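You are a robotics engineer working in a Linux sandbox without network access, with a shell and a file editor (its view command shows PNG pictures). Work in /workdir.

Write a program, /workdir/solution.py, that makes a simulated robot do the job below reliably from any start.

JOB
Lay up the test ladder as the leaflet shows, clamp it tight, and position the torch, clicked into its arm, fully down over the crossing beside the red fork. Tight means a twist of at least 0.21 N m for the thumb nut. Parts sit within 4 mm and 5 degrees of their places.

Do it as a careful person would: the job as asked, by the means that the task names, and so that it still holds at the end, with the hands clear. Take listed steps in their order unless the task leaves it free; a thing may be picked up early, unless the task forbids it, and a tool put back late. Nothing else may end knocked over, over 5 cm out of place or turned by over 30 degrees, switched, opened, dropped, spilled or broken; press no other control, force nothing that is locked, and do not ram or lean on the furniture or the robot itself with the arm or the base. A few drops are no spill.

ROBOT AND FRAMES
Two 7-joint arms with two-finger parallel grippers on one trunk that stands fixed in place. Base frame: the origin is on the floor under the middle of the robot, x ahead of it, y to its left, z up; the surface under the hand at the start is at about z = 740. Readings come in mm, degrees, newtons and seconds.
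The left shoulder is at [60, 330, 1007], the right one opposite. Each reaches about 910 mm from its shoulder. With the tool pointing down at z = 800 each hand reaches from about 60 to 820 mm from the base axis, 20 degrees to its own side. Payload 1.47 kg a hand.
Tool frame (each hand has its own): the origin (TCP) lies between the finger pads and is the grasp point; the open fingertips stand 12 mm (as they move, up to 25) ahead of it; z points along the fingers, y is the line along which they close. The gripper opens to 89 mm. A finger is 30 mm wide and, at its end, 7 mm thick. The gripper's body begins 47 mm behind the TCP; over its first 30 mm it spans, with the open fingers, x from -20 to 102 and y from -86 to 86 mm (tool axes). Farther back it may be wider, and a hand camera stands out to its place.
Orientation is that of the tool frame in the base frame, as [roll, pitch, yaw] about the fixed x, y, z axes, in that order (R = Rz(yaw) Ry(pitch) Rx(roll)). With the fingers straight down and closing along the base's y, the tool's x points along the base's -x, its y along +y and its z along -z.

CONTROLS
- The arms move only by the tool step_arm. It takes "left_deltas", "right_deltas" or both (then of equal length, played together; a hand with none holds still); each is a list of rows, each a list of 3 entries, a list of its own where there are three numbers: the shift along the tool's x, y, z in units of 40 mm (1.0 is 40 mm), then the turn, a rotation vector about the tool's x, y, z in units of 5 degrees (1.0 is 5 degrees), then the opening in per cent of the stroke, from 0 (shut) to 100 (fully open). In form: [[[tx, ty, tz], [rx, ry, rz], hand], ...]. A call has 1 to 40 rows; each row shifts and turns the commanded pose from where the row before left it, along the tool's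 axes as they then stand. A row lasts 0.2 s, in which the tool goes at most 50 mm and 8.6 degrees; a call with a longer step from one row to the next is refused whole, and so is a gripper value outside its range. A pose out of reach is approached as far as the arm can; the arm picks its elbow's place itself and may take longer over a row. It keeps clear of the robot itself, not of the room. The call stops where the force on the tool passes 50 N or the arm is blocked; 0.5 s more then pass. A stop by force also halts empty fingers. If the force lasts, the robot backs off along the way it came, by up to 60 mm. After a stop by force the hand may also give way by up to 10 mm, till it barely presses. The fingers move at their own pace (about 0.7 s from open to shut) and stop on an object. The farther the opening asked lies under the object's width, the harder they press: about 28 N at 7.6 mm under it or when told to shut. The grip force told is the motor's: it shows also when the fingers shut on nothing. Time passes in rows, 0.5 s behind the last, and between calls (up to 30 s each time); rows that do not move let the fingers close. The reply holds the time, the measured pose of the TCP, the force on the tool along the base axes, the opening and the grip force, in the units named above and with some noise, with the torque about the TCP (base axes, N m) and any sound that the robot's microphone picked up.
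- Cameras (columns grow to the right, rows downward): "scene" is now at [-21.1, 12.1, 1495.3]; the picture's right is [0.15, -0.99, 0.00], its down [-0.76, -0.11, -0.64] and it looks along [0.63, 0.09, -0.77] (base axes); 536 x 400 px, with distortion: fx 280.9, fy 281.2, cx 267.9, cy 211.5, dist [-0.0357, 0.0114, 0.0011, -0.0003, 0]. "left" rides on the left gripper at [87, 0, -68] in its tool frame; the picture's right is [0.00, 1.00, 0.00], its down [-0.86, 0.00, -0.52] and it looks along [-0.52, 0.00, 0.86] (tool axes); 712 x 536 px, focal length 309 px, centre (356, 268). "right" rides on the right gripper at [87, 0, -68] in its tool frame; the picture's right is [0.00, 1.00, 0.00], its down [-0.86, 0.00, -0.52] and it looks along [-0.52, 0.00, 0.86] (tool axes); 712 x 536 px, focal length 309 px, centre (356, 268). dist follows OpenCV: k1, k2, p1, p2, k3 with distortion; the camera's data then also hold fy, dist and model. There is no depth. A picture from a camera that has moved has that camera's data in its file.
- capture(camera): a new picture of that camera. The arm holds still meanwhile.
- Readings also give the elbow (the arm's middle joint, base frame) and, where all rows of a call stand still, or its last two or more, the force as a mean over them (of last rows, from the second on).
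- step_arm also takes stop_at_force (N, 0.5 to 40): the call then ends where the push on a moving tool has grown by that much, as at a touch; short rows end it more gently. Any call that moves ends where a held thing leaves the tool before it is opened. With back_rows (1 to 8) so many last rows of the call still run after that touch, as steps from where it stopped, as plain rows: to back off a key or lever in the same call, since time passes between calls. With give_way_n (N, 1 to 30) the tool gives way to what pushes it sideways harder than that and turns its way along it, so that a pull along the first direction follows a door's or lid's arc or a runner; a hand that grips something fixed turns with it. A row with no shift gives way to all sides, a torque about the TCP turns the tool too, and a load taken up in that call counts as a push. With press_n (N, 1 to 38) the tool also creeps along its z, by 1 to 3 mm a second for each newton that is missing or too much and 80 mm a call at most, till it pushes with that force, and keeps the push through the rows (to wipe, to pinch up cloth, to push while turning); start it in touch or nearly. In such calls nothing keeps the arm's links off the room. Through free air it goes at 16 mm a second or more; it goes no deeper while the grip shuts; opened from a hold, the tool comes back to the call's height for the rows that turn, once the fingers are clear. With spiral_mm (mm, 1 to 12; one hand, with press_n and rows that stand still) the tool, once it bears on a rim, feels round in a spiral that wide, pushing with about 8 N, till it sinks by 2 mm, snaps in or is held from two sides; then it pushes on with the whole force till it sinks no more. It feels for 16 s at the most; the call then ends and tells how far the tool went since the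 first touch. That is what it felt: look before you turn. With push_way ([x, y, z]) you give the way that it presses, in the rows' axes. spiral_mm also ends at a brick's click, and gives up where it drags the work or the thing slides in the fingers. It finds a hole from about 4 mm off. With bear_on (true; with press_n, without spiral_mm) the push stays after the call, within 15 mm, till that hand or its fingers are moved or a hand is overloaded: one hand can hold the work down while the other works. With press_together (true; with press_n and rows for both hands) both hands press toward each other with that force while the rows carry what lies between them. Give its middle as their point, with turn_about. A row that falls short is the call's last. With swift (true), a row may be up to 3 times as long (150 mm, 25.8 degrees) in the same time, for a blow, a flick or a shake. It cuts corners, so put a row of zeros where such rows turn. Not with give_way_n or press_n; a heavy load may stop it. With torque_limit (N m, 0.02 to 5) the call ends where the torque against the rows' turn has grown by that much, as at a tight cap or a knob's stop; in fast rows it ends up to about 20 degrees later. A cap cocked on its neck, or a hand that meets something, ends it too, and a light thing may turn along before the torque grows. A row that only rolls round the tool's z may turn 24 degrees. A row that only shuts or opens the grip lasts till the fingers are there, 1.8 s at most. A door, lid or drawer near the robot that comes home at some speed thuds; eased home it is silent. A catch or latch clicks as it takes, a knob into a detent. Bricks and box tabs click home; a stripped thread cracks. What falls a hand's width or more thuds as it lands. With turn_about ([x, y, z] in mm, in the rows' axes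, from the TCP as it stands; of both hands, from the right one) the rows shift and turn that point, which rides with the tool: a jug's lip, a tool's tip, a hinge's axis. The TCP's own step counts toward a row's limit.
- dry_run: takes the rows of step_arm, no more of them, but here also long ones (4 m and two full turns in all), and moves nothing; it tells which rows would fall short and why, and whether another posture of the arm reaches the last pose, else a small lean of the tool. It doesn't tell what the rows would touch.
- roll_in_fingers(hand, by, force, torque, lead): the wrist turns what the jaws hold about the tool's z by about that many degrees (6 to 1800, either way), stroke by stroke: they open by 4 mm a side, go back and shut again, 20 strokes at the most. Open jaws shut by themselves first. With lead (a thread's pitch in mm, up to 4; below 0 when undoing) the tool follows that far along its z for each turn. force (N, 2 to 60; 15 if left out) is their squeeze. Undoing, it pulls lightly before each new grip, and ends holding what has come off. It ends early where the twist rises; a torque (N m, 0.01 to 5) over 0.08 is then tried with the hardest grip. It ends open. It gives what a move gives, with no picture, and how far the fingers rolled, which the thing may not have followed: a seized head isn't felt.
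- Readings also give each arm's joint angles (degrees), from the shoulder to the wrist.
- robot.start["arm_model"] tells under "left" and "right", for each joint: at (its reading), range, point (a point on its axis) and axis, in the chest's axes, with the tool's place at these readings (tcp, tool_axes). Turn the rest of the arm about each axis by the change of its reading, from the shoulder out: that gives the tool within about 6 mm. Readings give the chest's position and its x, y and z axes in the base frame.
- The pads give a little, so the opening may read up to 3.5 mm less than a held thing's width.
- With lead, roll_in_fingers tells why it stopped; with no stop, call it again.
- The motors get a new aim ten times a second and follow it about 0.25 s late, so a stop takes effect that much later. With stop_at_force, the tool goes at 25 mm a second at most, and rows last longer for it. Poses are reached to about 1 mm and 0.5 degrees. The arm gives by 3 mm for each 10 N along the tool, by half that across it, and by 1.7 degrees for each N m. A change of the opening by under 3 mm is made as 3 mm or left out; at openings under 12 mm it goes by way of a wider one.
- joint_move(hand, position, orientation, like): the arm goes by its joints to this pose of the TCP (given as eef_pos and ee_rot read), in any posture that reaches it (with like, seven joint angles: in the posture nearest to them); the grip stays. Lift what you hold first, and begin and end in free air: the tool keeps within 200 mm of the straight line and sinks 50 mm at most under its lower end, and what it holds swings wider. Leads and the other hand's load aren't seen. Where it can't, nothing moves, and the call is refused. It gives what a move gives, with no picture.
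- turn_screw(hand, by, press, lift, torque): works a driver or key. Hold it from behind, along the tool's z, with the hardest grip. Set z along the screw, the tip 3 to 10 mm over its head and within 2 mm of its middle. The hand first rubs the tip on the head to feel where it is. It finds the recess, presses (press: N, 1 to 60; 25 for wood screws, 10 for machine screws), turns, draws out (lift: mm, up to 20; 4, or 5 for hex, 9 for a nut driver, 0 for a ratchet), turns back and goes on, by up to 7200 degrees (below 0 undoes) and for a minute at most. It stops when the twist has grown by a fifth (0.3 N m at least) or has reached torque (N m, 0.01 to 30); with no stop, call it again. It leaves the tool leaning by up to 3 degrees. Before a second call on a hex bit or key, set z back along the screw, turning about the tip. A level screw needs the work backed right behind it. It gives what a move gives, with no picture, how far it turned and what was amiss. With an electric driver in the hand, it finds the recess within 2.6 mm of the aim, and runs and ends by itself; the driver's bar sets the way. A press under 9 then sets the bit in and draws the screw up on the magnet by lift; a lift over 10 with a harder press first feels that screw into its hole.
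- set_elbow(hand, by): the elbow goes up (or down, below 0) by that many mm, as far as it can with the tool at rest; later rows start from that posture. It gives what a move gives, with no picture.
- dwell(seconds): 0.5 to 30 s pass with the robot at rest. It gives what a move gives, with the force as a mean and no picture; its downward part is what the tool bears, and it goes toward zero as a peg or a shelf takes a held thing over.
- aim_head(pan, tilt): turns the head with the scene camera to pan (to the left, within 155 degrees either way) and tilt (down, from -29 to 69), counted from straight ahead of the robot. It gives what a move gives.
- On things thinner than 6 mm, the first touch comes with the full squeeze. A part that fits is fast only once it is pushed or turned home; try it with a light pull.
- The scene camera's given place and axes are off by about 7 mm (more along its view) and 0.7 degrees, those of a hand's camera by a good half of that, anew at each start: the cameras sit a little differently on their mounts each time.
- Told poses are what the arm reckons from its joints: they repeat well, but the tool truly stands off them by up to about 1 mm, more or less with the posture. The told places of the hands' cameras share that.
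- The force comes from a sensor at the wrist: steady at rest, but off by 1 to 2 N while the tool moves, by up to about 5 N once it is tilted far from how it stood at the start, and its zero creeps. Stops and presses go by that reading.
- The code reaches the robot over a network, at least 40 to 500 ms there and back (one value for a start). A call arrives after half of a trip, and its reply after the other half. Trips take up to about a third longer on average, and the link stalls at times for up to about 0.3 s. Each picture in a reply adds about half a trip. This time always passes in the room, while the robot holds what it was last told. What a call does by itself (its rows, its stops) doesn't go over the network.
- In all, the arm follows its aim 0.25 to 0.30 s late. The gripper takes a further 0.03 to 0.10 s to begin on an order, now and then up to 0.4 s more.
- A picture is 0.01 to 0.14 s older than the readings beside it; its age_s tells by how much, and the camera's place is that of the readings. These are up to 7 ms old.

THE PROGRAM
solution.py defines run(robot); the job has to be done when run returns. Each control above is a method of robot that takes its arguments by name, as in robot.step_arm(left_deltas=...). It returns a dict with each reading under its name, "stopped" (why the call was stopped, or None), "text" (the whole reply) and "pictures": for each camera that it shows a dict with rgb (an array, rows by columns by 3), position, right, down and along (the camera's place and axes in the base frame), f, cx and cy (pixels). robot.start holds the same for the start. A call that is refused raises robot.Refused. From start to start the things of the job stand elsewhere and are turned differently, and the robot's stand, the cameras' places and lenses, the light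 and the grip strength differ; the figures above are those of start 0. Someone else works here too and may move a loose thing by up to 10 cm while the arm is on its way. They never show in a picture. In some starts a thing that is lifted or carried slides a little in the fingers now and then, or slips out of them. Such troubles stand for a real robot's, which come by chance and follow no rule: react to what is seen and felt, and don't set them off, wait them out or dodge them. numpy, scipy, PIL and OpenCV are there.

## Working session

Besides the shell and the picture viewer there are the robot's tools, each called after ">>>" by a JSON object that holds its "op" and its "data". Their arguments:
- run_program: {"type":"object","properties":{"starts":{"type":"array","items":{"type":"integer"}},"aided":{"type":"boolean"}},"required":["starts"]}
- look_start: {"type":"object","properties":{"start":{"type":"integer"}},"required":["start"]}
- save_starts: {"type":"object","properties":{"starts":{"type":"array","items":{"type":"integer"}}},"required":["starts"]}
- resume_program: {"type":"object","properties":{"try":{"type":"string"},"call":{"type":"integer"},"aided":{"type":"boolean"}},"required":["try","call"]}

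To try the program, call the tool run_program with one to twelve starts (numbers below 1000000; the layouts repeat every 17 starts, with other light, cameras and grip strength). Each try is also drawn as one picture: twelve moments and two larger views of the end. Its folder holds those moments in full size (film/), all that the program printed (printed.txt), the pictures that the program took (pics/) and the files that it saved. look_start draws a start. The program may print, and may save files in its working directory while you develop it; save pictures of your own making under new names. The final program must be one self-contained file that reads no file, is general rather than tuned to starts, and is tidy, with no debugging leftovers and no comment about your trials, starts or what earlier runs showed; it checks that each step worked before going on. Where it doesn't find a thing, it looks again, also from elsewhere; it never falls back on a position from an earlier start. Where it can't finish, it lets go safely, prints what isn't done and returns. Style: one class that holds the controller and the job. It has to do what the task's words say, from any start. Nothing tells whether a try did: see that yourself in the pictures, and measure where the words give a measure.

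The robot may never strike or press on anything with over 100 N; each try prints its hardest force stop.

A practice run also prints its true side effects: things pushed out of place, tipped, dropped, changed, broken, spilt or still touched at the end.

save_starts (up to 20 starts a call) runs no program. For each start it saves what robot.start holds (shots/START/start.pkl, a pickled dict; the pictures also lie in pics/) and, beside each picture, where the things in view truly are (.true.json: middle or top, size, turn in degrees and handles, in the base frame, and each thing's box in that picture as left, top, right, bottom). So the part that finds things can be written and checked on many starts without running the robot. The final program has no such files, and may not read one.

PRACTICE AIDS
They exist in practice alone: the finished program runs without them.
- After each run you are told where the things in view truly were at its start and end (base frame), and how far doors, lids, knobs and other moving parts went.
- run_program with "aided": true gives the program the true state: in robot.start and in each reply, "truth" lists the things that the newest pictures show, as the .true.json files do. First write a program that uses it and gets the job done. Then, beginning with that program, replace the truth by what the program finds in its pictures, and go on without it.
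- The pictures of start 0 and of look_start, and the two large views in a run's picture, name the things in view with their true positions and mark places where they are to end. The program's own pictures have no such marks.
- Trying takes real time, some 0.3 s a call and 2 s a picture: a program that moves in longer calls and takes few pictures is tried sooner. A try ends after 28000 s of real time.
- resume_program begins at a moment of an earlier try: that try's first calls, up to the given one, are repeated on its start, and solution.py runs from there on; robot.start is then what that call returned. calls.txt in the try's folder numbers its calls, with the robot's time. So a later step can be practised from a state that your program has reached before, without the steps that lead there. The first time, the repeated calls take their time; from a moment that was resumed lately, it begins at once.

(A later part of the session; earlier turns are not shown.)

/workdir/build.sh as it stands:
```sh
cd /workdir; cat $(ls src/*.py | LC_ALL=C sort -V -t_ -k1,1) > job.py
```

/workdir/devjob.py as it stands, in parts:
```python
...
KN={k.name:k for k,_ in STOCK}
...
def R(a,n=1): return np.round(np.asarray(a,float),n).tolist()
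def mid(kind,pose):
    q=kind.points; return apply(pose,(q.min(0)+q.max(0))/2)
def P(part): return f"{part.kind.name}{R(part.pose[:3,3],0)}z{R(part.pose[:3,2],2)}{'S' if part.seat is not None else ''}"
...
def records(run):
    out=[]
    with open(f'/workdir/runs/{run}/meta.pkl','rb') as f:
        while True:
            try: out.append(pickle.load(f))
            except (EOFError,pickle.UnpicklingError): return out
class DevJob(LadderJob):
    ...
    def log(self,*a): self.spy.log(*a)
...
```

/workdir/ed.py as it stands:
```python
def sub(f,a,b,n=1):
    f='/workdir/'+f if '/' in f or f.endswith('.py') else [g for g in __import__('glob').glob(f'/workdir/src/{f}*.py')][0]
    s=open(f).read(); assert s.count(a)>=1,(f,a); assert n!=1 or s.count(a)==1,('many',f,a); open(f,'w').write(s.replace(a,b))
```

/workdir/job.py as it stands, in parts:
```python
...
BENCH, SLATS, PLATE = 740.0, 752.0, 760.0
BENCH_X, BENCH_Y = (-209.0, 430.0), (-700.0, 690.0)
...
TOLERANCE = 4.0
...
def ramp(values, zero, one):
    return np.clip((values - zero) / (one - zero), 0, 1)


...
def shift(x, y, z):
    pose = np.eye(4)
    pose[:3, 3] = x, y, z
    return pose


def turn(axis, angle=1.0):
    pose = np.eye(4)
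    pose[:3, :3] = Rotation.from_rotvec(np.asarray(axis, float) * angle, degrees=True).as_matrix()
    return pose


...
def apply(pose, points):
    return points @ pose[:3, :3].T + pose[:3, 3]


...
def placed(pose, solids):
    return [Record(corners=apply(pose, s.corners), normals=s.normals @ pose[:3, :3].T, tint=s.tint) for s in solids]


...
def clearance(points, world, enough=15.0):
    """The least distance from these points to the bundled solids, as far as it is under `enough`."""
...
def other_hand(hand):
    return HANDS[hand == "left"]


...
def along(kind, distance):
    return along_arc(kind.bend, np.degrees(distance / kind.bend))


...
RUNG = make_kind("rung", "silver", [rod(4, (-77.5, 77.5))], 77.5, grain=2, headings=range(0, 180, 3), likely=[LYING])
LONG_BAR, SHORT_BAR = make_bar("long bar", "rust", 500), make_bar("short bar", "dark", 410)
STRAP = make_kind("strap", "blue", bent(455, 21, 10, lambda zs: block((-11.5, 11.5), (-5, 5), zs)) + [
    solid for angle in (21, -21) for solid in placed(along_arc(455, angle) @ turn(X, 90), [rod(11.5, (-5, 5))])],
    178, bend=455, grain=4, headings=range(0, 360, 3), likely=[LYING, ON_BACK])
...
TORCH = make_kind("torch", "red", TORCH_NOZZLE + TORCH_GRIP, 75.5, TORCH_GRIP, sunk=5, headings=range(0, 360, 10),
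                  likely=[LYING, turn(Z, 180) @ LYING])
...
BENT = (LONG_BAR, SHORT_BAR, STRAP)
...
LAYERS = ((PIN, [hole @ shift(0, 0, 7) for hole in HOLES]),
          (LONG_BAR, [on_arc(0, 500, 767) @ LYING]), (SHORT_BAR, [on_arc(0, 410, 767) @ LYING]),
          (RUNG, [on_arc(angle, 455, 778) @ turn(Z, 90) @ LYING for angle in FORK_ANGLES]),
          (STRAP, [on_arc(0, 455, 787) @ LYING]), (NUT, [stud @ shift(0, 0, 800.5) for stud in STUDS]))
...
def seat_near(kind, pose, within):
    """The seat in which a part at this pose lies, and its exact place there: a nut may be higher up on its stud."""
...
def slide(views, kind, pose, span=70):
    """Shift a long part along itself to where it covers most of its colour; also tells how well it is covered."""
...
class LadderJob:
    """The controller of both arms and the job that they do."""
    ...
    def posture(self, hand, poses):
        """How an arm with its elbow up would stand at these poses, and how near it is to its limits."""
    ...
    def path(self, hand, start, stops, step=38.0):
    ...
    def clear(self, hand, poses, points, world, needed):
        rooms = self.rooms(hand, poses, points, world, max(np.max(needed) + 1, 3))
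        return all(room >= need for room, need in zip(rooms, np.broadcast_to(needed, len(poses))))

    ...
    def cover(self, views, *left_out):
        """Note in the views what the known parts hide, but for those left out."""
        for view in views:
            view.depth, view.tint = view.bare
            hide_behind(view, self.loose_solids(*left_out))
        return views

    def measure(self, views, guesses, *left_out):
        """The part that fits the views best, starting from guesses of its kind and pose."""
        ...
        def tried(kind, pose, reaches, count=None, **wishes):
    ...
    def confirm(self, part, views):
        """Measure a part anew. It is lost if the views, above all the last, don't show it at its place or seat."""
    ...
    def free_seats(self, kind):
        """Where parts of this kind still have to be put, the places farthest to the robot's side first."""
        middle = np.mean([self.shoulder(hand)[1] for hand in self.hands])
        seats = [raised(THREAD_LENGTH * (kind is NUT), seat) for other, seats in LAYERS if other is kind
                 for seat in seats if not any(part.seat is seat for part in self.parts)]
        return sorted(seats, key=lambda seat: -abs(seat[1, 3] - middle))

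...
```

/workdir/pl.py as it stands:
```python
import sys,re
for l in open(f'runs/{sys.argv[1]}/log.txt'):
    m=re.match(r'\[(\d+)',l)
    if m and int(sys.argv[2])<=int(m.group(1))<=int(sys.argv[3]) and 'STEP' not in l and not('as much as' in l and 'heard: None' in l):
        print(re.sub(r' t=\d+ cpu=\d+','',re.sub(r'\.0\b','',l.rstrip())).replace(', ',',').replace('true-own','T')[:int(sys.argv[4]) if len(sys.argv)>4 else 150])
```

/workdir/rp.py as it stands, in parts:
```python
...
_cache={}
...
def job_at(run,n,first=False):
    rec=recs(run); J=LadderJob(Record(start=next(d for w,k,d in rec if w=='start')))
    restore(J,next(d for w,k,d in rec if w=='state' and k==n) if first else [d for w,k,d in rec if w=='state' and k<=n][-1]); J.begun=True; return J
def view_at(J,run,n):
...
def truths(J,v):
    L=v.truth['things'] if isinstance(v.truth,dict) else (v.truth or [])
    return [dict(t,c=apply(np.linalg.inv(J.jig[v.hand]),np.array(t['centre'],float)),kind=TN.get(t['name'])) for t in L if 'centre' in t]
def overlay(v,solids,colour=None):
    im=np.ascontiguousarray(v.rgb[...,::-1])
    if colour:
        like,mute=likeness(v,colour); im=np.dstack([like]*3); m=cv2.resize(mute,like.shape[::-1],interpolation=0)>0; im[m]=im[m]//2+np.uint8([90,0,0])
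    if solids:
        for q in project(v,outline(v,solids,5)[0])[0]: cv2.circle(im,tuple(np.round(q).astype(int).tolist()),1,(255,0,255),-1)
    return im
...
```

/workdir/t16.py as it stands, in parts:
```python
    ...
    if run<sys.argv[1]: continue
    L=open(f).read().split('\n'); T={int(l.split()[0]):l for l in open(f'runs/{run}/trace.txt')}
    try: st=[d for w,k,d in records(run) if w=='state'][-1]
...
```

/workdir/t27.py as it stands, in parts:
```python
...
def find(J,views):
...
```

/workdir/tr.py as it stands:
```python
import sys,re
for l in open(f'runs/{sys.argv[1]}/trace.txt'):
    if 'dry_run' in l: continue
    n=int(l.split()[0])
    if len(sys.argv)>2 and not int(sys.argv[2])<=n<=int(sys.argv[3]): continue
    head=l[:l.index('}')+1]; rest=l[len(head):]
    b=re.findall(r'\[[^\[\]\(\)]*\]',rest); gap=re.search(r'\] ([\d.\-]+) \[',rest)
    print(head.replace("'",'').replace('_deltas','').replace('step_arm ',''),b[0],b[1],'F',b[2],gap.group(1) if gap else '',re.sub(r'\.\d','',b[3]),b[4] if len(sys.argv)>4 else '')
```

```bash
cd /workdir; cat dev.py | head -60; for r in runs/03[237]_*; do n=$(grep -n 'heard: snap' $r/log.txt | head -1 | cut -d: -f1); [ -n "$n" ] && { echo "== $r"; sed -n "$((n-1)),$((n+2))p" $r/log.txt | sed -E 's/ t=[0-9]+ cpu=[0-9]+//; s/the force on the tool changed by as much as was asked; the commanded pose now lies on the row.s line, as far along as the tool got/ASKED/; s/step_arm stopped: stopped in//' | cut -c1-110; }; done | head -90
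```

```text
"""Development wrapper: logs, keeps pictures and truth."""
import sys, time, pickle, traceback
sys.path.insert(0, '/workdir')
import numpy as np, cv2
import job
from job import *

def pack(view):
    d = {k: v for k, v in vars(view).items() if k not in ('rgb', 'maps', 'depth', 'tint', 'bare')}
    d['png'] = cv2.imencode('.png', view.rgb)[1]
    return d

def unpack(d):
    v = Record(**{k: x for k, x in d.items() if k != 'png'})
    v.rgb = cv2.imdecode(d['png'], 1); v.maps = {}
    return v

class Spy:
    def __init__(self, robot):
        self._r = robot; self.start = robot.start; self.Refused = robot.Refused
        self.n = 0; self.truth = robot.start.get('truth'); self.t = robot.start.get('time', 0); self.npic = 0
        self.f = open('log.txt', 'w', buffering=1); self.g = open('trace.txt', 'w', buffering=1)
        np.set_printoptions(suppress=True, linewidth=200)
    def log(self, *a):
        print(f'[{self.n} t={self.t:.0f} cpu={time.process_time():.0f}]', *a, file=self.f)
    def __getattr__(self, name):
        fn = getattr(self._r, name)
        def call(**k):
            r = fn(**k); self.n += 1
            self.t = r.get('time', self.t)
            if name == 'capture': self.truth = r.get('truth'); self.npic += 1
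            if name != 'capture':
                brief = {a: (len(b) if a.endswith('deltas') else b) for a, b in k.items()}
                h = k.get('hand') or ('left' if 'left_deltas' in k else 'right')
                if name == 'dry_run': print(self.n, name, brief, r['text'][:300].replace('\n', ' | '), file=self.g)
                else: print(self.n, f't={self.t:.1f}', name, brief, *[r.get(h + a) for a in ('_eef_pos', '_ee_rot', '_ft_force', '_finger_gap', '_joint angles', '_elbow')], [(a, b) for a, b in r.items() if b and not a.startswith(('left_', 'right_', 'chest', 'head', 'text', 'time', 'truth', 'pictures'))], file=self.g)
            if r.get('stopped') or r.get('heard'):
                self.log('  ', name, 'stopped:', r.get('stopped'), 'heard:', r.get('heard'))
            return r
        return call
== runs/032_start17
[747] felt short 7.8 at [17.0, -97.0, 960.0] F [0.4, 0.0, -0.7]
[748]     row 15 (right hand): ASKED heard: snap
[749]     row 10 (right hand): ASKED heard: None
[749] felt short 29.2 at [22.0, -96.0, 919.0] F [1.1, -0.4, 0.7]
== runs/032_start19
[583] felt short 7.1 at [16.0, -92.0, 962.0] F [-0.3, -0.8, -1.3]
[584]     row 15 (left hand): ASKED heard: snap
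[585]     row 9 (left hand): ASKED heard: None
[585] felt short 28.7 at [18.0, -92.0, 921.0] F [0.2, 0.0, 0.1]
== runs/032_start20
[701] felt short 5.5 at [21.0, -97.0, 956.0] F [0.4, -0.8, -2.1]
[702]     row 14 (left hand): ASKED heard: snap
[703]     row 8 (left hand): ASKED heard: None
[703] felt short 29.0 at [25.0, -95.0, 915.0] F [1.4, -1.9, -0.6]
== runs/032_start21
[632] in hand  gap 28.9 x [0.51, -0.84, 0.17]
[634]     row 15 (left hand): ASKED heard: snap
[635]     row 8 (left hand): ASKED heard: None
[635] felt short 30.0 at [21.0, -95.0, 919.0] F [3.0, -0.3, -3.0]
== runs/032_start22
[584] in hand  gap 28.7 x [-0.07, -1.0, 0.0]
[586]     row 14 (left hand): ASKED heard: snap
[587]     row 8 (left hand): ASKED heard: None
[587] felt short 29.3 at [22.0, -96.0, 916.0] F [0.6, 0.6, -2.1]
== runs/032_start24
[1126] felt short 7.0 at [19.0, -96.0, 958.0] F [-0.8, -0.4, -1.8]
[1127]     row 14 (left hand): ASKED heard: snap
[1128]     row 8 (left hand): ASKED heard: None
[1128] felt short 28.7 at [20.0, -97.0, 916.0] F [1.0, -0.9, -2.0]
== runs/032_start26
[837] in hand  gap 28.8 x [-0.19, 0.98, 0.0]
[839]     row 14 (left hand): ASKED heard: snap
[840]     row 8 (left hand): ASKED heard: None
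[840] felt short 29.1 at [23.0, -94.0, 916.0] F [0.8, -0.5, -1.8]
== runs/032_start27
[639]     row 14 (left hand): ASKED heard: None
[640]     row 9 (left hand): ASKED heard: snap
[640] felt short 28.8 at [19.0, -96.0, 919.0] F [2.2, 0.1, -0.2]
[643] steered [19.2, -95.8, 919.0] -> [19.3, -95.0, 919.4] goal [19.6, -94.6] aim [20.5, -92.9, 919.0] [1.8, -
== runs/032_start29
[698] in hand true-own [0.3, 0.1, -0.1] tilt 0 yaw -82.0 gap 28.9 x [0.16, 0.97, 0.17]
[700]     row 14 (right hand): ASKED heard: snap
[701]     row 8 (right hand): ASKED heard: None
[701] felt short 28.4 at [20.0, -97.0, 917.0] F [0.5, -1.2, -1.5]
== runs/032_start33
[626]     row 14 (left hand): ASKED heard: None
[627]     row 7 (left hand): ASKED heard: snap
[627] felt short 29.3 at [21.0, -97.0, 917.0] F [0.2, -0.2, -2.5]
[630] steered [20.6, -97.1, 916.6] -> [20.3, -95.7, 917.2] goal [19.7, -95.8] aim [19.3, -94.4, 916.6] [3.8, -
== runs/033_start18
[535]     row 22 (right hand): ASKED heard: None
[536]     row 14 (right hand): ASKED heard: snap
[537]     row 8 (right hand): ASKED heard: None
[537] felt short 29.1 at [25.0, -96.0, 915.0] F [1.7, 0.6, -3.4]
== runs/033_start23
[660]     row 22 (left hand): ASKED heard: None
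[661]     row 14 (left hand): ASKED heard: snap
[662]     row 7 (left hand): ASKED heard: None
[662] felt short 28.9 at [24.0, -78.0, 898.0] F [0.4, 0.1, -0.9]
== runs/033_start28
[669] felt short 6.8 at [11.0, -95.0, 961.0] F [-0.1, -0.8, -1.7]
[670]     row 15 (left hand): ASKED heard: snap
[671]     row 9 (left hand): ASKED heard: None
[671] felt short 28.6 at [12.0, -96.0, 920.0] F [1.0, -0.5, -1.1]
== runs/033_start30
[1057] felt short 6.7 at [5.0, -104.0, 936.0] F [2.1, -1.7, -2.4]
[1058]     row 14 (left hand): ASKED heard: snap
[1059]     row 6 (left hand): ASKED heard: None
[1059] felt short 28.4 at [6.0, -104.0, 894.0] F [1.7, -2.0, -1.1]
== runs/033_start32
[613] took torch[140.0, -153.0, 836.0]z[-0.0, -0.0, 1.0]->[20.0, -96.0, 903.0] r C11 [t20 g44 c4] [t20 g44 c4 
[617]     row 15 (right hand): ASKED heard: snap
[618]     row 10 (right hand): ASKED heard: None
[618] felt short 28.7 at [21.0, -97.0, 919.0] F [1.6, -0.6, 0.5]
== runs/033_start36
[546] took torch[141.0, -150.0, 836.0]z[0.0, 0.0, 1.0]->[20.0, -95.0, 903.0] l C11 [t20 g44 c4] [t20 g44 c4 d-
[550]     row 15 (left hand): ASKED heard: snap
[551]     row 9 (left hand): ASKED heard: None
[551] felt short 28.8 at [21.0, -93.0, 919.0] F [2.2, -0.9, -1.9]
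== runs/033_start37
[636]     row 14 (left hand): ASKED heard: None
[637]     row 8 (left hand): ASKED heard: snap
[637] felt short 29.1 at [23.0, -97.0, 916.0] F [0.3, 0.7, -2.5]
[641] steered [23.1, -96.6, 916.3] -> [19.9, -96.9, 916.9] goal [19.9, -96.7] aim [16.9, -96.2, 916.3] [4.7, -
== runs/033_start41
[597] took torch[140.0, -151.0, 837.0]z[-0.0, -0.0, 1.0]->[20.0, -96.0, 903.0] l C0 [t0 g44 c0] [t0 g44 c0 d0]
[601]     row 14 (left hand): ASKED heard: snap
[602]     row 8 (left hand): ASKED heard: None
[602] felt short 29.1 at [21.0, -96.0, 916.0] F [2.5, -2.6, -1.8]
```

```bash
cd /workdir; python3 pl.py 037_start135 655 700 260 | head -30; python3 tr.py 037_start135 668 686 | cut -c1-330
```

```text
[656] confirm nut[-29,-496,753]z[1,0.02,0.04] sc 0.69 moved 0.8 [653,656] T [-1.3,-0.7,-0.4] tilt 90 yaw 91
[656] PLAN nut[-29,-496,753]z[1,0.02,0.04]->[-46,-163,808] r C54 [t26 g42 c6] [t62 g39 c35 d0]
[662] confirm nut[-29,-495,753]z[1,0,0.03] sc 0.69 moved 0.9 [659,662] T [-1.2,-1.3,-0] tilt 90 yaw 91
[667] took nut[-29,-495,753]z[1,0,0.03]->[-46,-163,808] r C54 [t26 g42 c5] [t62 g39 c37 d0] gap 29.1
[674] felt short 29.6 at [-77,-159,832] F [-2.2,2.7,0.7]
[681] confirm nut[-46,-163,808]z[-0,0,1]S sc 0.80 moved 0.5 [675,None] T [-0.9,-0.1,-1.2] tilt 0 yaw 85
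[681] TIGHTEN nut[-46,163,808]z[0,0,1]S
[682] SETBACK the right hand fell short of its goal < move park travel travel hover
[682] TIGHTEN nut[-46,163,808]z[0,0,1]S
[683] SETBACK the right hand fell short of its goal < move park travel travel hover
[683] TIGHTEN nut[-46,163,808]z[0,0,1]S
[684] SETBACK the right hand fell short of its goal < move park travel travel hover
[684] TIGHTEN nut[-46,163,808]z[0,0,1]S
[685] SETBACK the right hand fell short of its goal < move park travel travel hover
[685] TIGHTEN nut[-46,163,808]z[0,0,1]S
[686] SETBACK the right hand fell short of its goal < move park travel travel hover
[686] TIGHTEN nut[-46,163,808]z[0,0,1]S
[687] SETBACK the right hand fell short of its goal < move park travel travel hover
[687] TIGHTEN nut[-46,163,808]z[0,0,1]S
[688] SETBACK the right hand fell short of its goal < move park travel travel hover
[689] SETBACK the right hand fell short of its goal < move park logged
[689] END ['torch[141,-150,837]z[0,0,1]']
669 t=1075.8 {right: 24} [382.3, 169.2, 841.7] [179.8, -61.8, -5.6] F [-2.2, 2.5, -0.1] 29.1 [48, 38, 31, 106, -90, 77, 136] 
670 t=1076.8 set_elbow {hand: right, by: 150} [382.2, 169.0, 842.1] [179.8, -61.8, -5.7] F [-2.3, 2.6, 0.0] 29.1 [53, 36, 25, 106, -87, 74, 136] 
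671 t=1078.5 {right: 5, stop_at_force: 4.5} [382.6, 168.9, 829.5] [-179.7, -62.2, -6.2] F [-2.3, 2.3, -0.1] 29.1 [54, 38, 24, 106, -88, 74, 138] 
672 t=1080.1 {right: 3, stop_at_force: 4.5} [381.8, 168.5, 825.1] [-179.9, -62.3, -6.0] F [-2.5, 2.1, 0.3] 29.1 [54, 38, 24, 106, -88, 74, 138] 
673 t=1081.3 {right: 2} [382.6, 169.7, 825.2] [-179.9, -62.3, -6.0] F [-2.3, 2.6, 0.6] 38.4 [54, 38, 24, 106, -88, 74, 138] 
674 t=1083.1 {right: 12, stop_at_force: 10} [368.3, 171.3, 833.6] [-179.9, -62.3, -6.0] F [-2.2, 2.7, 0.7] 38.4 [55, 37, 25, 106, -87, 75, 138] 
682 t=1085.1 {right: 26} [368.3, 171.2, 833.5] [-179.9, -62.3, -6.0] F [-2.2, 2.7, 0.5] 38.4 [55, 37, 25, 106, -87, 75, 138] 
683 t=1086.4 {right: 26} [368.3, 171.2, 833.5] [-179.9, -62.3, -6.0] F [-2.2, 2.7, 0.6] 38.4 [55, 37, 25, 106, -87, 75, 138] 
684 t=1087.7 {right: 26} [368.3, 171.2, 833.5] [-179.9, -62.3, -6.0] F [-2.2, 2.6, 0.6] 38.4 [55, 37, 25, 106, -87, 75, 138] 
685 t=1088.9 {right: 26} [368.3, 171.2, 833.5] [-179.9, -62.3, -6.0] F [-2.1, 2.7, 0.5] 38.4 [55, 37, 25, 106, -87, 75, 138] 
686 t=1090.2 {right: 26} [368.3, 171.2, 833.5] [-179.9, -62.3, -6.0] F [-2.2, 2.6, 0.5] 38.4 [55, 37, 25, 106, -87, 75, 138] 
```

```bash
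cd /workdir; cat > t36.py <<'E'
from rp import *
import re
out=[];meets=[]
for run in sorted(os.listdir('runs')):
    if not re.match(r'0(2[2-8]|3[2-7])_',run) or not os.path.exists(f'runs/{run}/trace.txt') or not os.path.exists(f'runs/{run}/meta.pkl'): continue
    try: J=LadderJob(Record(start=next(d for w,k,d in records(run) if w=='start')))
    except Exception as e: continue
    best=(1e9,)
    for l in open(f'runs/{run}/trace.txt'):
        if 'dry_run' in l:
            if 'meet' in l or 'itself' in l: meets.append((run,l[:10],l[l.find('}')+1:][:130]))
            continue
        m=re.match(r"(\d+) t=\S+ step_arm \{'(left|right)_deltas.*?\} (\[.*?\]) (\[.*?\])",l)
        if not m: continue
        h=m[2]; p=shift(*eval(m[3])); p[:3,:3]=Rotation.from_euler('xyz',eval(m[4]),degrees=True).as_matrix()
        a=J.posture(h,p); d=np.linalg.norm(a.wrist-J.shoulders[other_hand(h)])
        if d<best[0]: best=(round(d),run,m[1],h,R(a.wrist,0))
    out.append(best)
for b in sorted(out)[:14]: print(b)
print(len(meets)); 
for m in meets[:14]: print(m)
print(J.shoulders)
E
python3 t36.py; grep -h dry_run runs/037_start135/trace.txt | tail -4 | cut -c1-420
```

```text
(160, '032_start24', '172', 'right', [178.0, 223.0, 1024.0])
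(182, '034_start31', '719', 'left', [218.0, -241.0, 992.0])
(183, '028_start16', '17', 'right', [181.0, 229.0, 1101.0])
(184, '024_start0', '232', 'left', [209.0, -227.0, 979.0])
(189, '028_start6', '172', 'left', [194.0, -206.0, 959.0])
(197, '032_start21', '19', 'right', [192.0, 201.0, 1075.0])
(203, '033_start28', '192', 'left', [237.0, -234.0, 984.0])
(204, '028_start11', '219', 'left', [238.0, -233.0, 986.0])
(205, '032_start22', '261', 'left', [248.0, -255.0, 1039.0])
(205, '037_start113', '190', 'left', [239.0, -231.0, 986.0])
(211, '033_start23', '167', 'left', [213.0, -186.0, 993.0])
(212, '037_start125', '166', 'left', [214.0, -185.0, 995.0])
(219, '028_start1', '117', 'left', [249.0, -238.0, 1070.0])
(220, '032_start33', '14', 'right', [214.0, 231.0, 1130.0])
30
('024_start7', '166 dry_ru', ' right hand would fall short: row 38, 39, 40 (row 38: the arm would meet the other arm; short by 38.0 mm and 0.0 degrees; another ')
('028_start1', '87 dry_run', ' left hand would fall short: row 2, 3, 4, 5, 6, 7 (row 2: the arm would meet the other arm; short by 8.0 mm and 4.0 degrees; no cl')
('028_start1', '88 dry_run', ' left hand would fall short: row 2, 3, 4, 5, 6, 7 (row 2: the arm would meet the other arm; short by 4.0 mm and 2.0 degrees; no cl')
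('028_start1', '89 dry_run', ' left hand would fall short: row 2, 3, 4 (row 2: the arm would meet the other arm; short by 5.0 mm and 3.0 degrees; no clear postu')
('028_start1', '90 dry_run', ' left hand would fall short: row 3, 4, 5, 6, 7, 8, 9, 10 (row 3: the arm would meet the other arm; short by 6.0 mm and 5.0 degrees')
('028_start1', '94 dry_run', ' left hand would fall short: row 2, 3, 4, 5, 6, 7 (row 2: the arm would meet the other arm; short by 12.0 mm and 5.0 degrees; no c')
('028_start1', '95 dry_run', ' left hand would fall short: row 2, 3, 4, 5 (row 2: the arm would meet the other arm; short by 13.0 mm and 6.0 degrees; no clear p')
('028_start1', '96 dry_run', ' left hand would fall short: row 1, 2, 3 (row 1: the arm would meet the other arm; short by 3.0 mm and 2.0 degrees; no clear postu')
('028_start1', '97 dry_run', ' left hand would fall short: row 2, 3, 4, 5, 6, 7 (row 2: the arm would meet the other arm; short by 4.0 mm and 2.0 degrees; no cl')
('028_start1', '98 dry_run', ' left hand would fall short: row 2, 3, 4 (row 2: the arm would meet the other arm; short by 4.0 mm and 3.0 degrees; no clear postu')
('028_start1', '99 dry_run', ' left hand would fall short: row 3, 4, 5 (row 3: the arm would meet the other arm; short by 2.0 mm and 7.0 degrees; no clear postu')
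('028_start1', '100 dry_ru', ' left hand would fall short: row 2, 3, 4, 5, 6, 7 (row 2: the arm would meet the other arm; short by 4.0 mm and 2.0 degrees; no cl')
('032_start24', '250 dry_ru', ' left hand would fall short: row 24, 25, 26, 27, 28, 29, 30, 31, 32 (row 24: the arm would meet the other arm; short by 5.0 mm and')
('032_start24', '845 dry_ru', ' left hand would fall short: row 15, 16 (row 15: the arm would meet the other arm; short by 27.0 mm and 5.0 degrees; no clear post')
{'left': array([  59.9,  330. , 1006.9]), 'right': array([  59.9, -330. , 1006.9])}
678 dry_run {'right_deltas': 11} right hand would fall short: row 1, 2, 3, 4, 5, 6, 7, 8, 9, 10, 11 (row 1: the arm would meet the other arm; short by 4.0 mm and 4.0 degrees; another posture of the arm reaches the last pose)
679 dry_run {'right_deltas': 11} right hand would fall short: row 1, 2, 3, 4, 5, 6, 7, 8, 9, 10, 11 (row 1: the arm would meet the other arm; short by 3.0 mm and 4.0 degrees; another posture of the arm reaches the last pose)
680 dry_run {'right_deltas': 8} right hand would fall short: row 1, 2, 3, 4, 5, 6, 7, 8 (row 1: the arm would meet the other arm; short by 6.0 mm and 4.0 degrees; another posture of the arm reaches the last pose)
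681 dry_run {'right_deltas': 13} right hand would fall short: row 1, 2, 3, 4, 5, 6, 7, 8, 9, 10, 11, 12, 13 (row 1: the arm would meet the other arm; short by 3.0 mm and 4.0 degrees; another posture of the arm reaches the last pose)
```

```bash
cd /workdir; cat > fx1.py <<'E'
from ed import sub
sub('b2','''    """Shift a long part along itself to where it covers most of its colour; also tells how well it is covered."""''',
'''    """Shift a long part along itself to where it covers most of its colour.

    Also tells how well it is covered there, and how much it has gained by that.
    """''')
sub('b2','''    return pose @ along(kind, best - span), 0.5 + gains[best] / (counts[best] + 5)''',
'''    return pose @ along(kind, best - span), 0.5 + gains[best] / (counts[best] + 5), gains[best] - gains[span]''')
sub('f_find','''            sunk = max(-clearance(apply(pose, kind.body), ground, 2), BENCH - apply(pose, kind.points)[:, 2].min())
            seat = seat_near(kind, pose, TOLERANCE)[0]
            afloat = clearance(apply(pose, kind.points), others, 15) if seat is None else 0
''','''            points, seat = apply(pose, kind.points), seat_near(kind, pose, TOLERANCE)[0]
            sunk = max(-clearance(apply(pose, kind.body), ground, 2),
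                       BENCH - points[points[:, 0] > BENCH_X[0], 2].min(initial=BENCH))
            afloat = clearance(points, others, 15) if seat is None else 0
''')
sub('f_find','''            if kind.half < 50 or kind is TORCH:
                return tried(kind, pose, (4, 2.5, 1.5, 1.5))
            pose, filled = slide(''','''            if kind not in SLENDER:
                return tried(kind, pose, (4, 2.5, 1.5, 1.5))
            pose, filled, _ = slide(''')
sub('f_find','''            part.score += 0.1 if len(views) > 1 else 0.2
''','''            part.score += 0.1 if len(views) > 1 else 0.2
            part.score -= 0.3 * ramp(slide(views, kind, part.pose)[2], 2, 7) if kind in SLENDER else 0
''')
sub('f_find','''        best.score *= 1.0 if len(views) > 1 else 0.8
''','''        best.seat = None if best.kind in BENT and best.score < 0.64 else best.seat
        best.score *= 1.0 if len(views) > 1 else 0.8
''')
sub('f_find','''        guesses += [[(kind, seat)] for kind in kinds for seat in self.free_seats(kind) if self.begun and lift < 10]
''','''        if self.begun and lift < 10:
            guesses += [[(kind, pose) for pose in poses] for kind in kinds for seat in self.free_seats(kind)
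                        for poses in [[seat], riding_poses(kind, seat)][:1 + (kind in BENT)]]
''')
sub('a3','''BENT = (LONG_BAR, SHORT_BAR, STRAP)
''','''BENT = (LONG_BAR, SHORT_BAR, STRAP)
SLENDER = (*BENT, RUNG)
''') if False else None
sub('a3','''def towing_poses(part):''','''def riding_poses(kind, seat):
    """Poses of a bent part that has missed its seat lengthwise, so that one end is propped up."""
    pivots = {miss: along(kind, -0.2 * kind.half * np.sign(miss)) for miss in (10, -10, 22, -22)}
    return [seat @ along(kind, miss) @ pivot @ turn(Z, -21) @ np.linalg.inv(pivot) for miss, pivot in pivots.items()]


def towing_poses(part):''')
E
python3 fx1.py; grep -n "^BENT" src/*; cat ed.py; cat t32.py; cp job.py job_old.py
```

```text
src/a2_kinds.py:57:BENT = (LONG_BAR, SHORT_BAR, STRAP)
def sub(f,a,b,n=1):
    f='/workdir/'+f if '/' in f or f.endswith('.py') else [g for g in __import__('glob').glob(f'/workdir/src/{f}*.py')][0]
    s=open(f).read(); assert s.count(a)>=1,(f,a); assert n!=1 or s.count(a)==1,('many',f,a); open(f,'w').write(s.replace(a,b))
from rp import *
run='037_start105'
J=job_at(run,333); part=next(p for p in J.parts if p.kind is LONG_BAR)
vs=J.cover([view_at(J,run,k) for k in (336,339,330,333)],part)
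f=J.measure(vs[:2],[(LONG_BAR,part.pose)],part); print(P(f),f.score,f.pose[:3,:3])
print([(t['c'],t.get('tilt'),t.get('yaw')) for t in truths(J,vs[0]) if t['kind'] is LONG_BAR])
rows=[np.hstack([overlay(v,placed(f.pose,part.kind.solids),c) for v in vs[:2]]) for c in (None,'rust')]
rows+=[np.hstack([overlay(v,placed(part.pose,part.kind.solids),None) for v in vs[2:]])]
cv2.imwrite('/tmp/a.png',cv2.resize(np.vstack(rows),None,fx=0.8,fy=0.8,interpolation=cv2.INTER_AREA))
```

```bash
cd /workdir; cat > fx2.py <<'E'
from ed import sub
sub('a2','''BENT = (LONG_BAR, SHORT_BAR, STRAP)
''','''BENT = (LONG_BAR, SHORT_BAR, STRAP)
SLENDER = (*BENT, RUNG)
''')
sub('f_find','''kind.half * np.array([0.6, -0.6] if kind.half > 50 else [0])''','''kind.half * np.array([0.6, -0.6] if kind.half > 50 else [0])''')
E
python3 fx2.py; sh build.sh; cat > t37.py <<'E'
from rp import *
import re,sys,pickle,time
# re-run all confirm events of long parts with the present code
ev=[]
for run in sorted(os.listdir('runs')):
    if not re.match(r'03[237]_',run) or not os.path.exists(f'runs/{run}/log.txt'): continue
    for l in open(f'runs/{run}/log.txt'):
        m=re.match(r'\[(\d+) .*?\] (confirm|NOT CONFIRMED) (long bar|short bar|strap|rung)(\[.*?\])z(\[.*?\])(S?) sc ([\d.\-]+) moved ([\d.]+) (\[.*?\]) (?:true-own (\[.*?\]) tilt (\S+))?',l)
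        if m: ev.append((run,int(m[1]),m[2][0]=='c',m[3],m[6],float(m[7]),float(m[8]),eval(m[9]),m[10] and eval(m[10]),m[11],eval(m[4])))
runs=sorted({e[0] for e in ev})[int(sys.argv[1])::2]; out=[]
for run in runs:
    _cache.clear(); import rp; rp._cache.clear()
    for k,e in enumerate([e for e in ev if e[0]==run]):
        if e[3]=='rung' and k%3 and e[2]: continue
        kind=KN[e[3]]; J=job_at(run,e[1])
        C=[p for p in J.parts if p.kind is kind]
        if not C: continue
        try: vs=[view_at(J,run,n) for n in e[7] if n]
        except Exception as x: continue
        part=min(C,key=lambda p:np.linalg.norm(p.pose[:3,3]-e[10]))
        if e[4]=='S':
            seat=min((s for o,ss in LAYERS if o is kind for s in ss),key=lambda s:np.linalg.norm(s[:3,3]-e[10]))
            if part.seat is not seat:
                logs=[l for l in open(f'runs/{run}/log.txt') if ' took ' in l and int(l[1:].split()[0])<=e[1]]
                c=eval(re.search(r'took [a-z ]+(\[.*?\])',logs[-1])[1]); part=min(C,key=lambda p:np.linalg.norm(p.pose[:3,3]-c))
            part.pose,part.seat=seat,seat
        elif np.linalg.norm(part.pose[:3,3]-e[10])>e[6]+3: continue
        got=[]; m=J.measure
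        J.measure=lambda *a:(got.append(m(*a)),got[-1])[1]
        ok=J.confirm(part,vs); f=got[-1]
        T=[t['c']-mid(kind,f.pose) for t in truths(J,vs[-1]) if t['kind'] is kind]
        d=min(T,key=np.linalg.norm) if T else None
        out.append((e,ok,f.score,d))
        off=np.linalg.norm(d) if T else 0
        if ok!=e[2] or (ok and off>4 and off<60) or abs(f.score-e[5])>0.1: print(run,e[1],e[3],e[4],'was',e[2],e[5],e[8],'now',ok,round(f.score,2),T and R(d),flush=True)
print(len(out),'events'); pickle.dump(out,open(f'/tmp/ev{sys.argv[1]}.pkl','wb'))
E
(timeout 560 python3 t37.py 0 > /tmp/e0.txt 2>&1 &) ; timeout 560 python3 t37.py 1 > /tmp/e1.txt 2>&1; sleep 10; cat /tmp/e0.txt /tmp/e1.txt
```

```text
Traceback (most recent call last):
  File "/workdir/t37.py", line 12, in <module>
    _cache.clear(); import rp; rp._cache.clear()
    ^^^^^^
NameError: name '_cache' is not defined
Traceback (most recent call last):
  File "/workdir/t37.py", line 12, in <module>
    _cache.clear(); import rp; rp._cache.clear()
    ^^^^^^
NameError: name '_cache' is not defined
```

```bash
cd /workdir; sed -i 's/_cache.clear(); import rp;/import rp;/' t37.py; (timeout 560 python3 t37.py 0 > /tmp/e0.txt 2>&1 &) ; timeout 560 python3 t37.py 1 > /tmp/e1.txt 2>&1; sleep 10; cat /tmp/e0.txt /tmp/e1.txt
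```

```text
032_start17 329 strap  was True 0.68 [0.6, 5.2, 9.8] now True 0.68 [-1.1, 5.5, 9.9]
032_start17 329 short bar  was True 0.93 [-1.0, 0.9, 0.4] now True 0.78 [0.0, 1.6, 2.3]
032_start17 380 short bar S was True 0.87 [-0.7, -0.4, 1.3] now True 0.72 [-0.7, -0.4, 1.3]
032_start20 262 short bar  was True 0.96 [0.9, 0.3, -0.5] now True 0.98 [9.7, 1.7, -0.5]
032_start22 256 short bar S was True 0.84 [-0.2, 0.4, 0.9] now True 0.71 [-0.2, 0.4, 0.9]
032_start26 343 short bar S was True 0.79 [-0.6, -0.6, 0.5] now False 0.57 [-0.6, -0.6, 0.5]
033_start25 328 rung S was False 0.84 [-0.1, -0.9, -0.8] now True 0.83 [0.9, -1.1, -0.5]
033_start30 227 short bar S was True 0.77 [0.3, 0.8, 1.2] now True 0.67 [0.3, 0.8, 1.2]
033_start32 296 short bar S was True 0.85 [-0.1, 1.7, 0.1] now False 0.55 [-0.1, 1.7, 0.1]
033_start43 260 short bar S was True 0.78 [-0.3, 0.5, 0.3] now False 0.56 [-0.3, 0.5, 0.3]
037_start105 501 long bar  was True 0.59 [-1.0, -0.2, -0.9] now True 0.73 [-1.0, -0.4, -0.6]
037_start105 507 long bar  was True 0.61 [0.6, 0.2, -2.6] now True 0.82 [0.6, 0.2, -2.6]
037_start105 594 short bar  was True 0.91 [-15.5, -3.1, -0.5] now True 0.87 [-0.7, 0.8, -5.9]
037_start105 609 short bar S was True 0.53 [0.8, -15.6, 5.7] now False 0.53 [0.8, -15.6, 5.7]
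037_start112 255 short bar S was True 0.87 [-0.3, 1.7, 2.3] now False 0.57 [-0.3, 1.7, 2.3]
037_start112 453 long bar S was True 0.99 [-0.3, -0.9, 1.8] now False 0.88 [-0.3, -1.8, 0.6]
037_start116 247 short bar S was True 0.82 [0.2, 0.8, 0.2] now True 0.64 [0.2, 0.8, 0.2]
037_start125 365 short bar S was True 0.87 [-0.7, 0.7, 0.5] now True 0.65 [-0.7, 0.7, 0.5]
032_start21 270 short bar S was True 0.86 [-0.2, -1.6, 1.3] now False 0.56 [-0.2, -1.6, 1.3]
032_start24 459 rung  was True 0.79 [-1.7, -0.0, -7.3] now True 0.97 [0.3, 4.8, -0.8]
032_start24 970 long bar S was True 0.93 [-0.2, 1.1, -0.7] now False 0.86 [-0.2, -1.3, -1.2]
032_start33 464 long bar S was True 0.97 [0.4, -1.2, -0.1] now True 0.73 [0.4, -1.3, -0.1]
033_start41 279 short bar S was True 0.8 [-1.5, 0.5, 1.3] now False 0.58 [-1.5, 0.5, 1.3]
037_start111 284 short bar S was True 0.77 [-1.6, -0.1, 0.6] now False 0.56 [-1.6, -0.1, 0.6]
037_start122 413 long bar  was True 0.74 [25.8, 0.8, -10.4] now True 0.74 [25.8, 0.8, -10.4]
037_start122 463 long bar  was True 0.72 [24.3, 0.5, -9.4] now True 0.72 [24.3, 0.5, -9.5]
037_start122 469 long bar  was True 0.72 [13.3, 2.1, -13.0] now True 0.72 [13.3, 2.1, -13.0]
037_start122 588 long bar  was True 0.62 [20.4, -0.8, -5.6] now True 0.79 [10.8, -1.2, -2.6]
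037_start128 251 short bar S was True 0.77 [0.2, -0.2, 1.2] now False 0.52 [0.2, -0.2, 1.2]
037_start139 237 strap  was True 0.91 [-4.2, -2.0, 0.1] now True 0.91 [-6.7, -1.9, 0.1]
352 events
```

```bash
cd /workdir; python3 - <<'E'
from ed import sub
sub('f_find','''            part.score -= 0.3 * ramp(slide(views, kind, part.pose)[2], 2, 7) if kind in SLENDER else 0
''','''            if kind in SLENDER and part.seat is None:
                part.score -= 0.3 * ramp(slide(views, kind, part.pose)[2], 2, 7)
''')
E
sh build.sh; cat > t38.py <<'E'
from rp import *
import job,sys
ims=[]
for run,n,kind,vn in (('032_start20',262,SHORT_BAR,None),('037_start105',594,SHORT_BAR,None),('032_start17',329,SHORT_BAR,None)):
    import re
    l=[l for l in open(f'runs/{run}/log.txt') if l.startswith(f'[{n} ') and 'confirm '+kind.name in l][0]
    vn=eval(re.search(r'moved [\d.]+ (\[.*?\])',l)[1]); print(l.strip()[:200])
    J=job_at(run,n); part=next(p for p in J.parts if p.kind is kind); vs=J.cover([view_at(J,run,k) for k in vn if k],part)
    s=job.slide
    def sl(*a):
        r=s(*a); print('   slide',R(a[2][:3,3]),'->',R(r[0][:3,3]),round(r[1],2),round(r[2],1)); return r
    job.slide=sl
    f=J.measure(vs,[(kind,part.pose)],part); job.slide=s
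    print(P(part),P(f),f.score,[R(t['c']-mid(kind,f.pose)) for t in truths(J,vs[-1]) if t['kind'] is kind])
    ims.append(np.hstack([overlay(v,placed(f.pose,kind.solids),c) for v,c in ((vs[0],None),(vs[0],'dark'),(vs[-1],'dark'))]))
cv2.imwrite('/tmp/a.png',cv2.resize(np.vstack(ims[:2]),None,fx=0.8,fy=0.8,interpolation=cv2.INTER_AREA))
E
python3 t38.py
```

```text
[262 t=424 cpu=93] confirm short bar[-65.0, 455.0, 747.0]z[-0.99, -0.17, 0.0] sc 0.96 moved 6.7 [259, 262] true-own [0.9, 0.3, -0.5] tilt 0 yaw -170.0
   slide [-66.9, 454.6, 746.8] -> [-66.9, 454.6, 746.8] 0.99 0.0
   slide [-74.1, 453.4, 747.0] -> [-74.1, 453.4, 747.0] 0.99 0.0
   slide [-69.6, 454.1, 747.0] -> [-69.6, 454.1, 747.0] 0.99 0.0
short bar[-65.0, 455.0, 747.0]z[-0.99, -0.17, 0.0] short bar[-74.0, 453.0, 747.0]z[-0.99, -0.15, 0.0] 0.9751773891143741 [[9.7, 1.7, -0.5]]
[594 t=923 cpu=151] confirm short bar[-145.0, 459.0, 747.0]z[-0.98, -0.21, 0.0] sc 0.91 moved 1.0 [591, 594] true-own [-15.5, -3.1, -0.5] tilt 0 yaw -170.0
   slide [-146.2, 457.8, 749.7] -> [-155.0, 456.0, 750.0] 0.99 4.1
   slide [-145.2, 458.7, 747.0] -> [-156.0, 456.5, 747.0] 0.99 5.1
short bar[-144.0, 459.0, 747.0]z[-0.98, -0.21, -0.0] short bar[-160.0, 455.0, 751.0]z[-0.98, -0.18, 0.05] 0.8706077328826891 [[-0.7, 0.8, -5.9]]
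[329 t=622 cpu=61] confirm short bar[-4.0, 340.0, 759.0]z[1.0, -0.0, 0.0] sc 0.93 moved 0.3 [329, 326] true-own [-1.0, 0.9, 0.4] tilt 0 yaw 0.0
   slide [-4.5, 338.9, 757.3] -> [-10.5, 338.9, 757.3] 0.99 5.0
   slide [-3.8, 339.6, 759.0] -> [-9.8, 339.5, 759.0] 0.99 5.2
   slide [-3.8, 339.6, 759.0] -> [-9.8, 339.5, 759.0] 0.99 5.3
short bar[-4.0, 340.0, 759.0]z[1.0, -0.0, 0.0] short bar[-5.0, 339.0, 757.0]z[1.0, -0.0, -0.01] 0.7805618970162596 [[0.0, 1.6, 2.3]]
```

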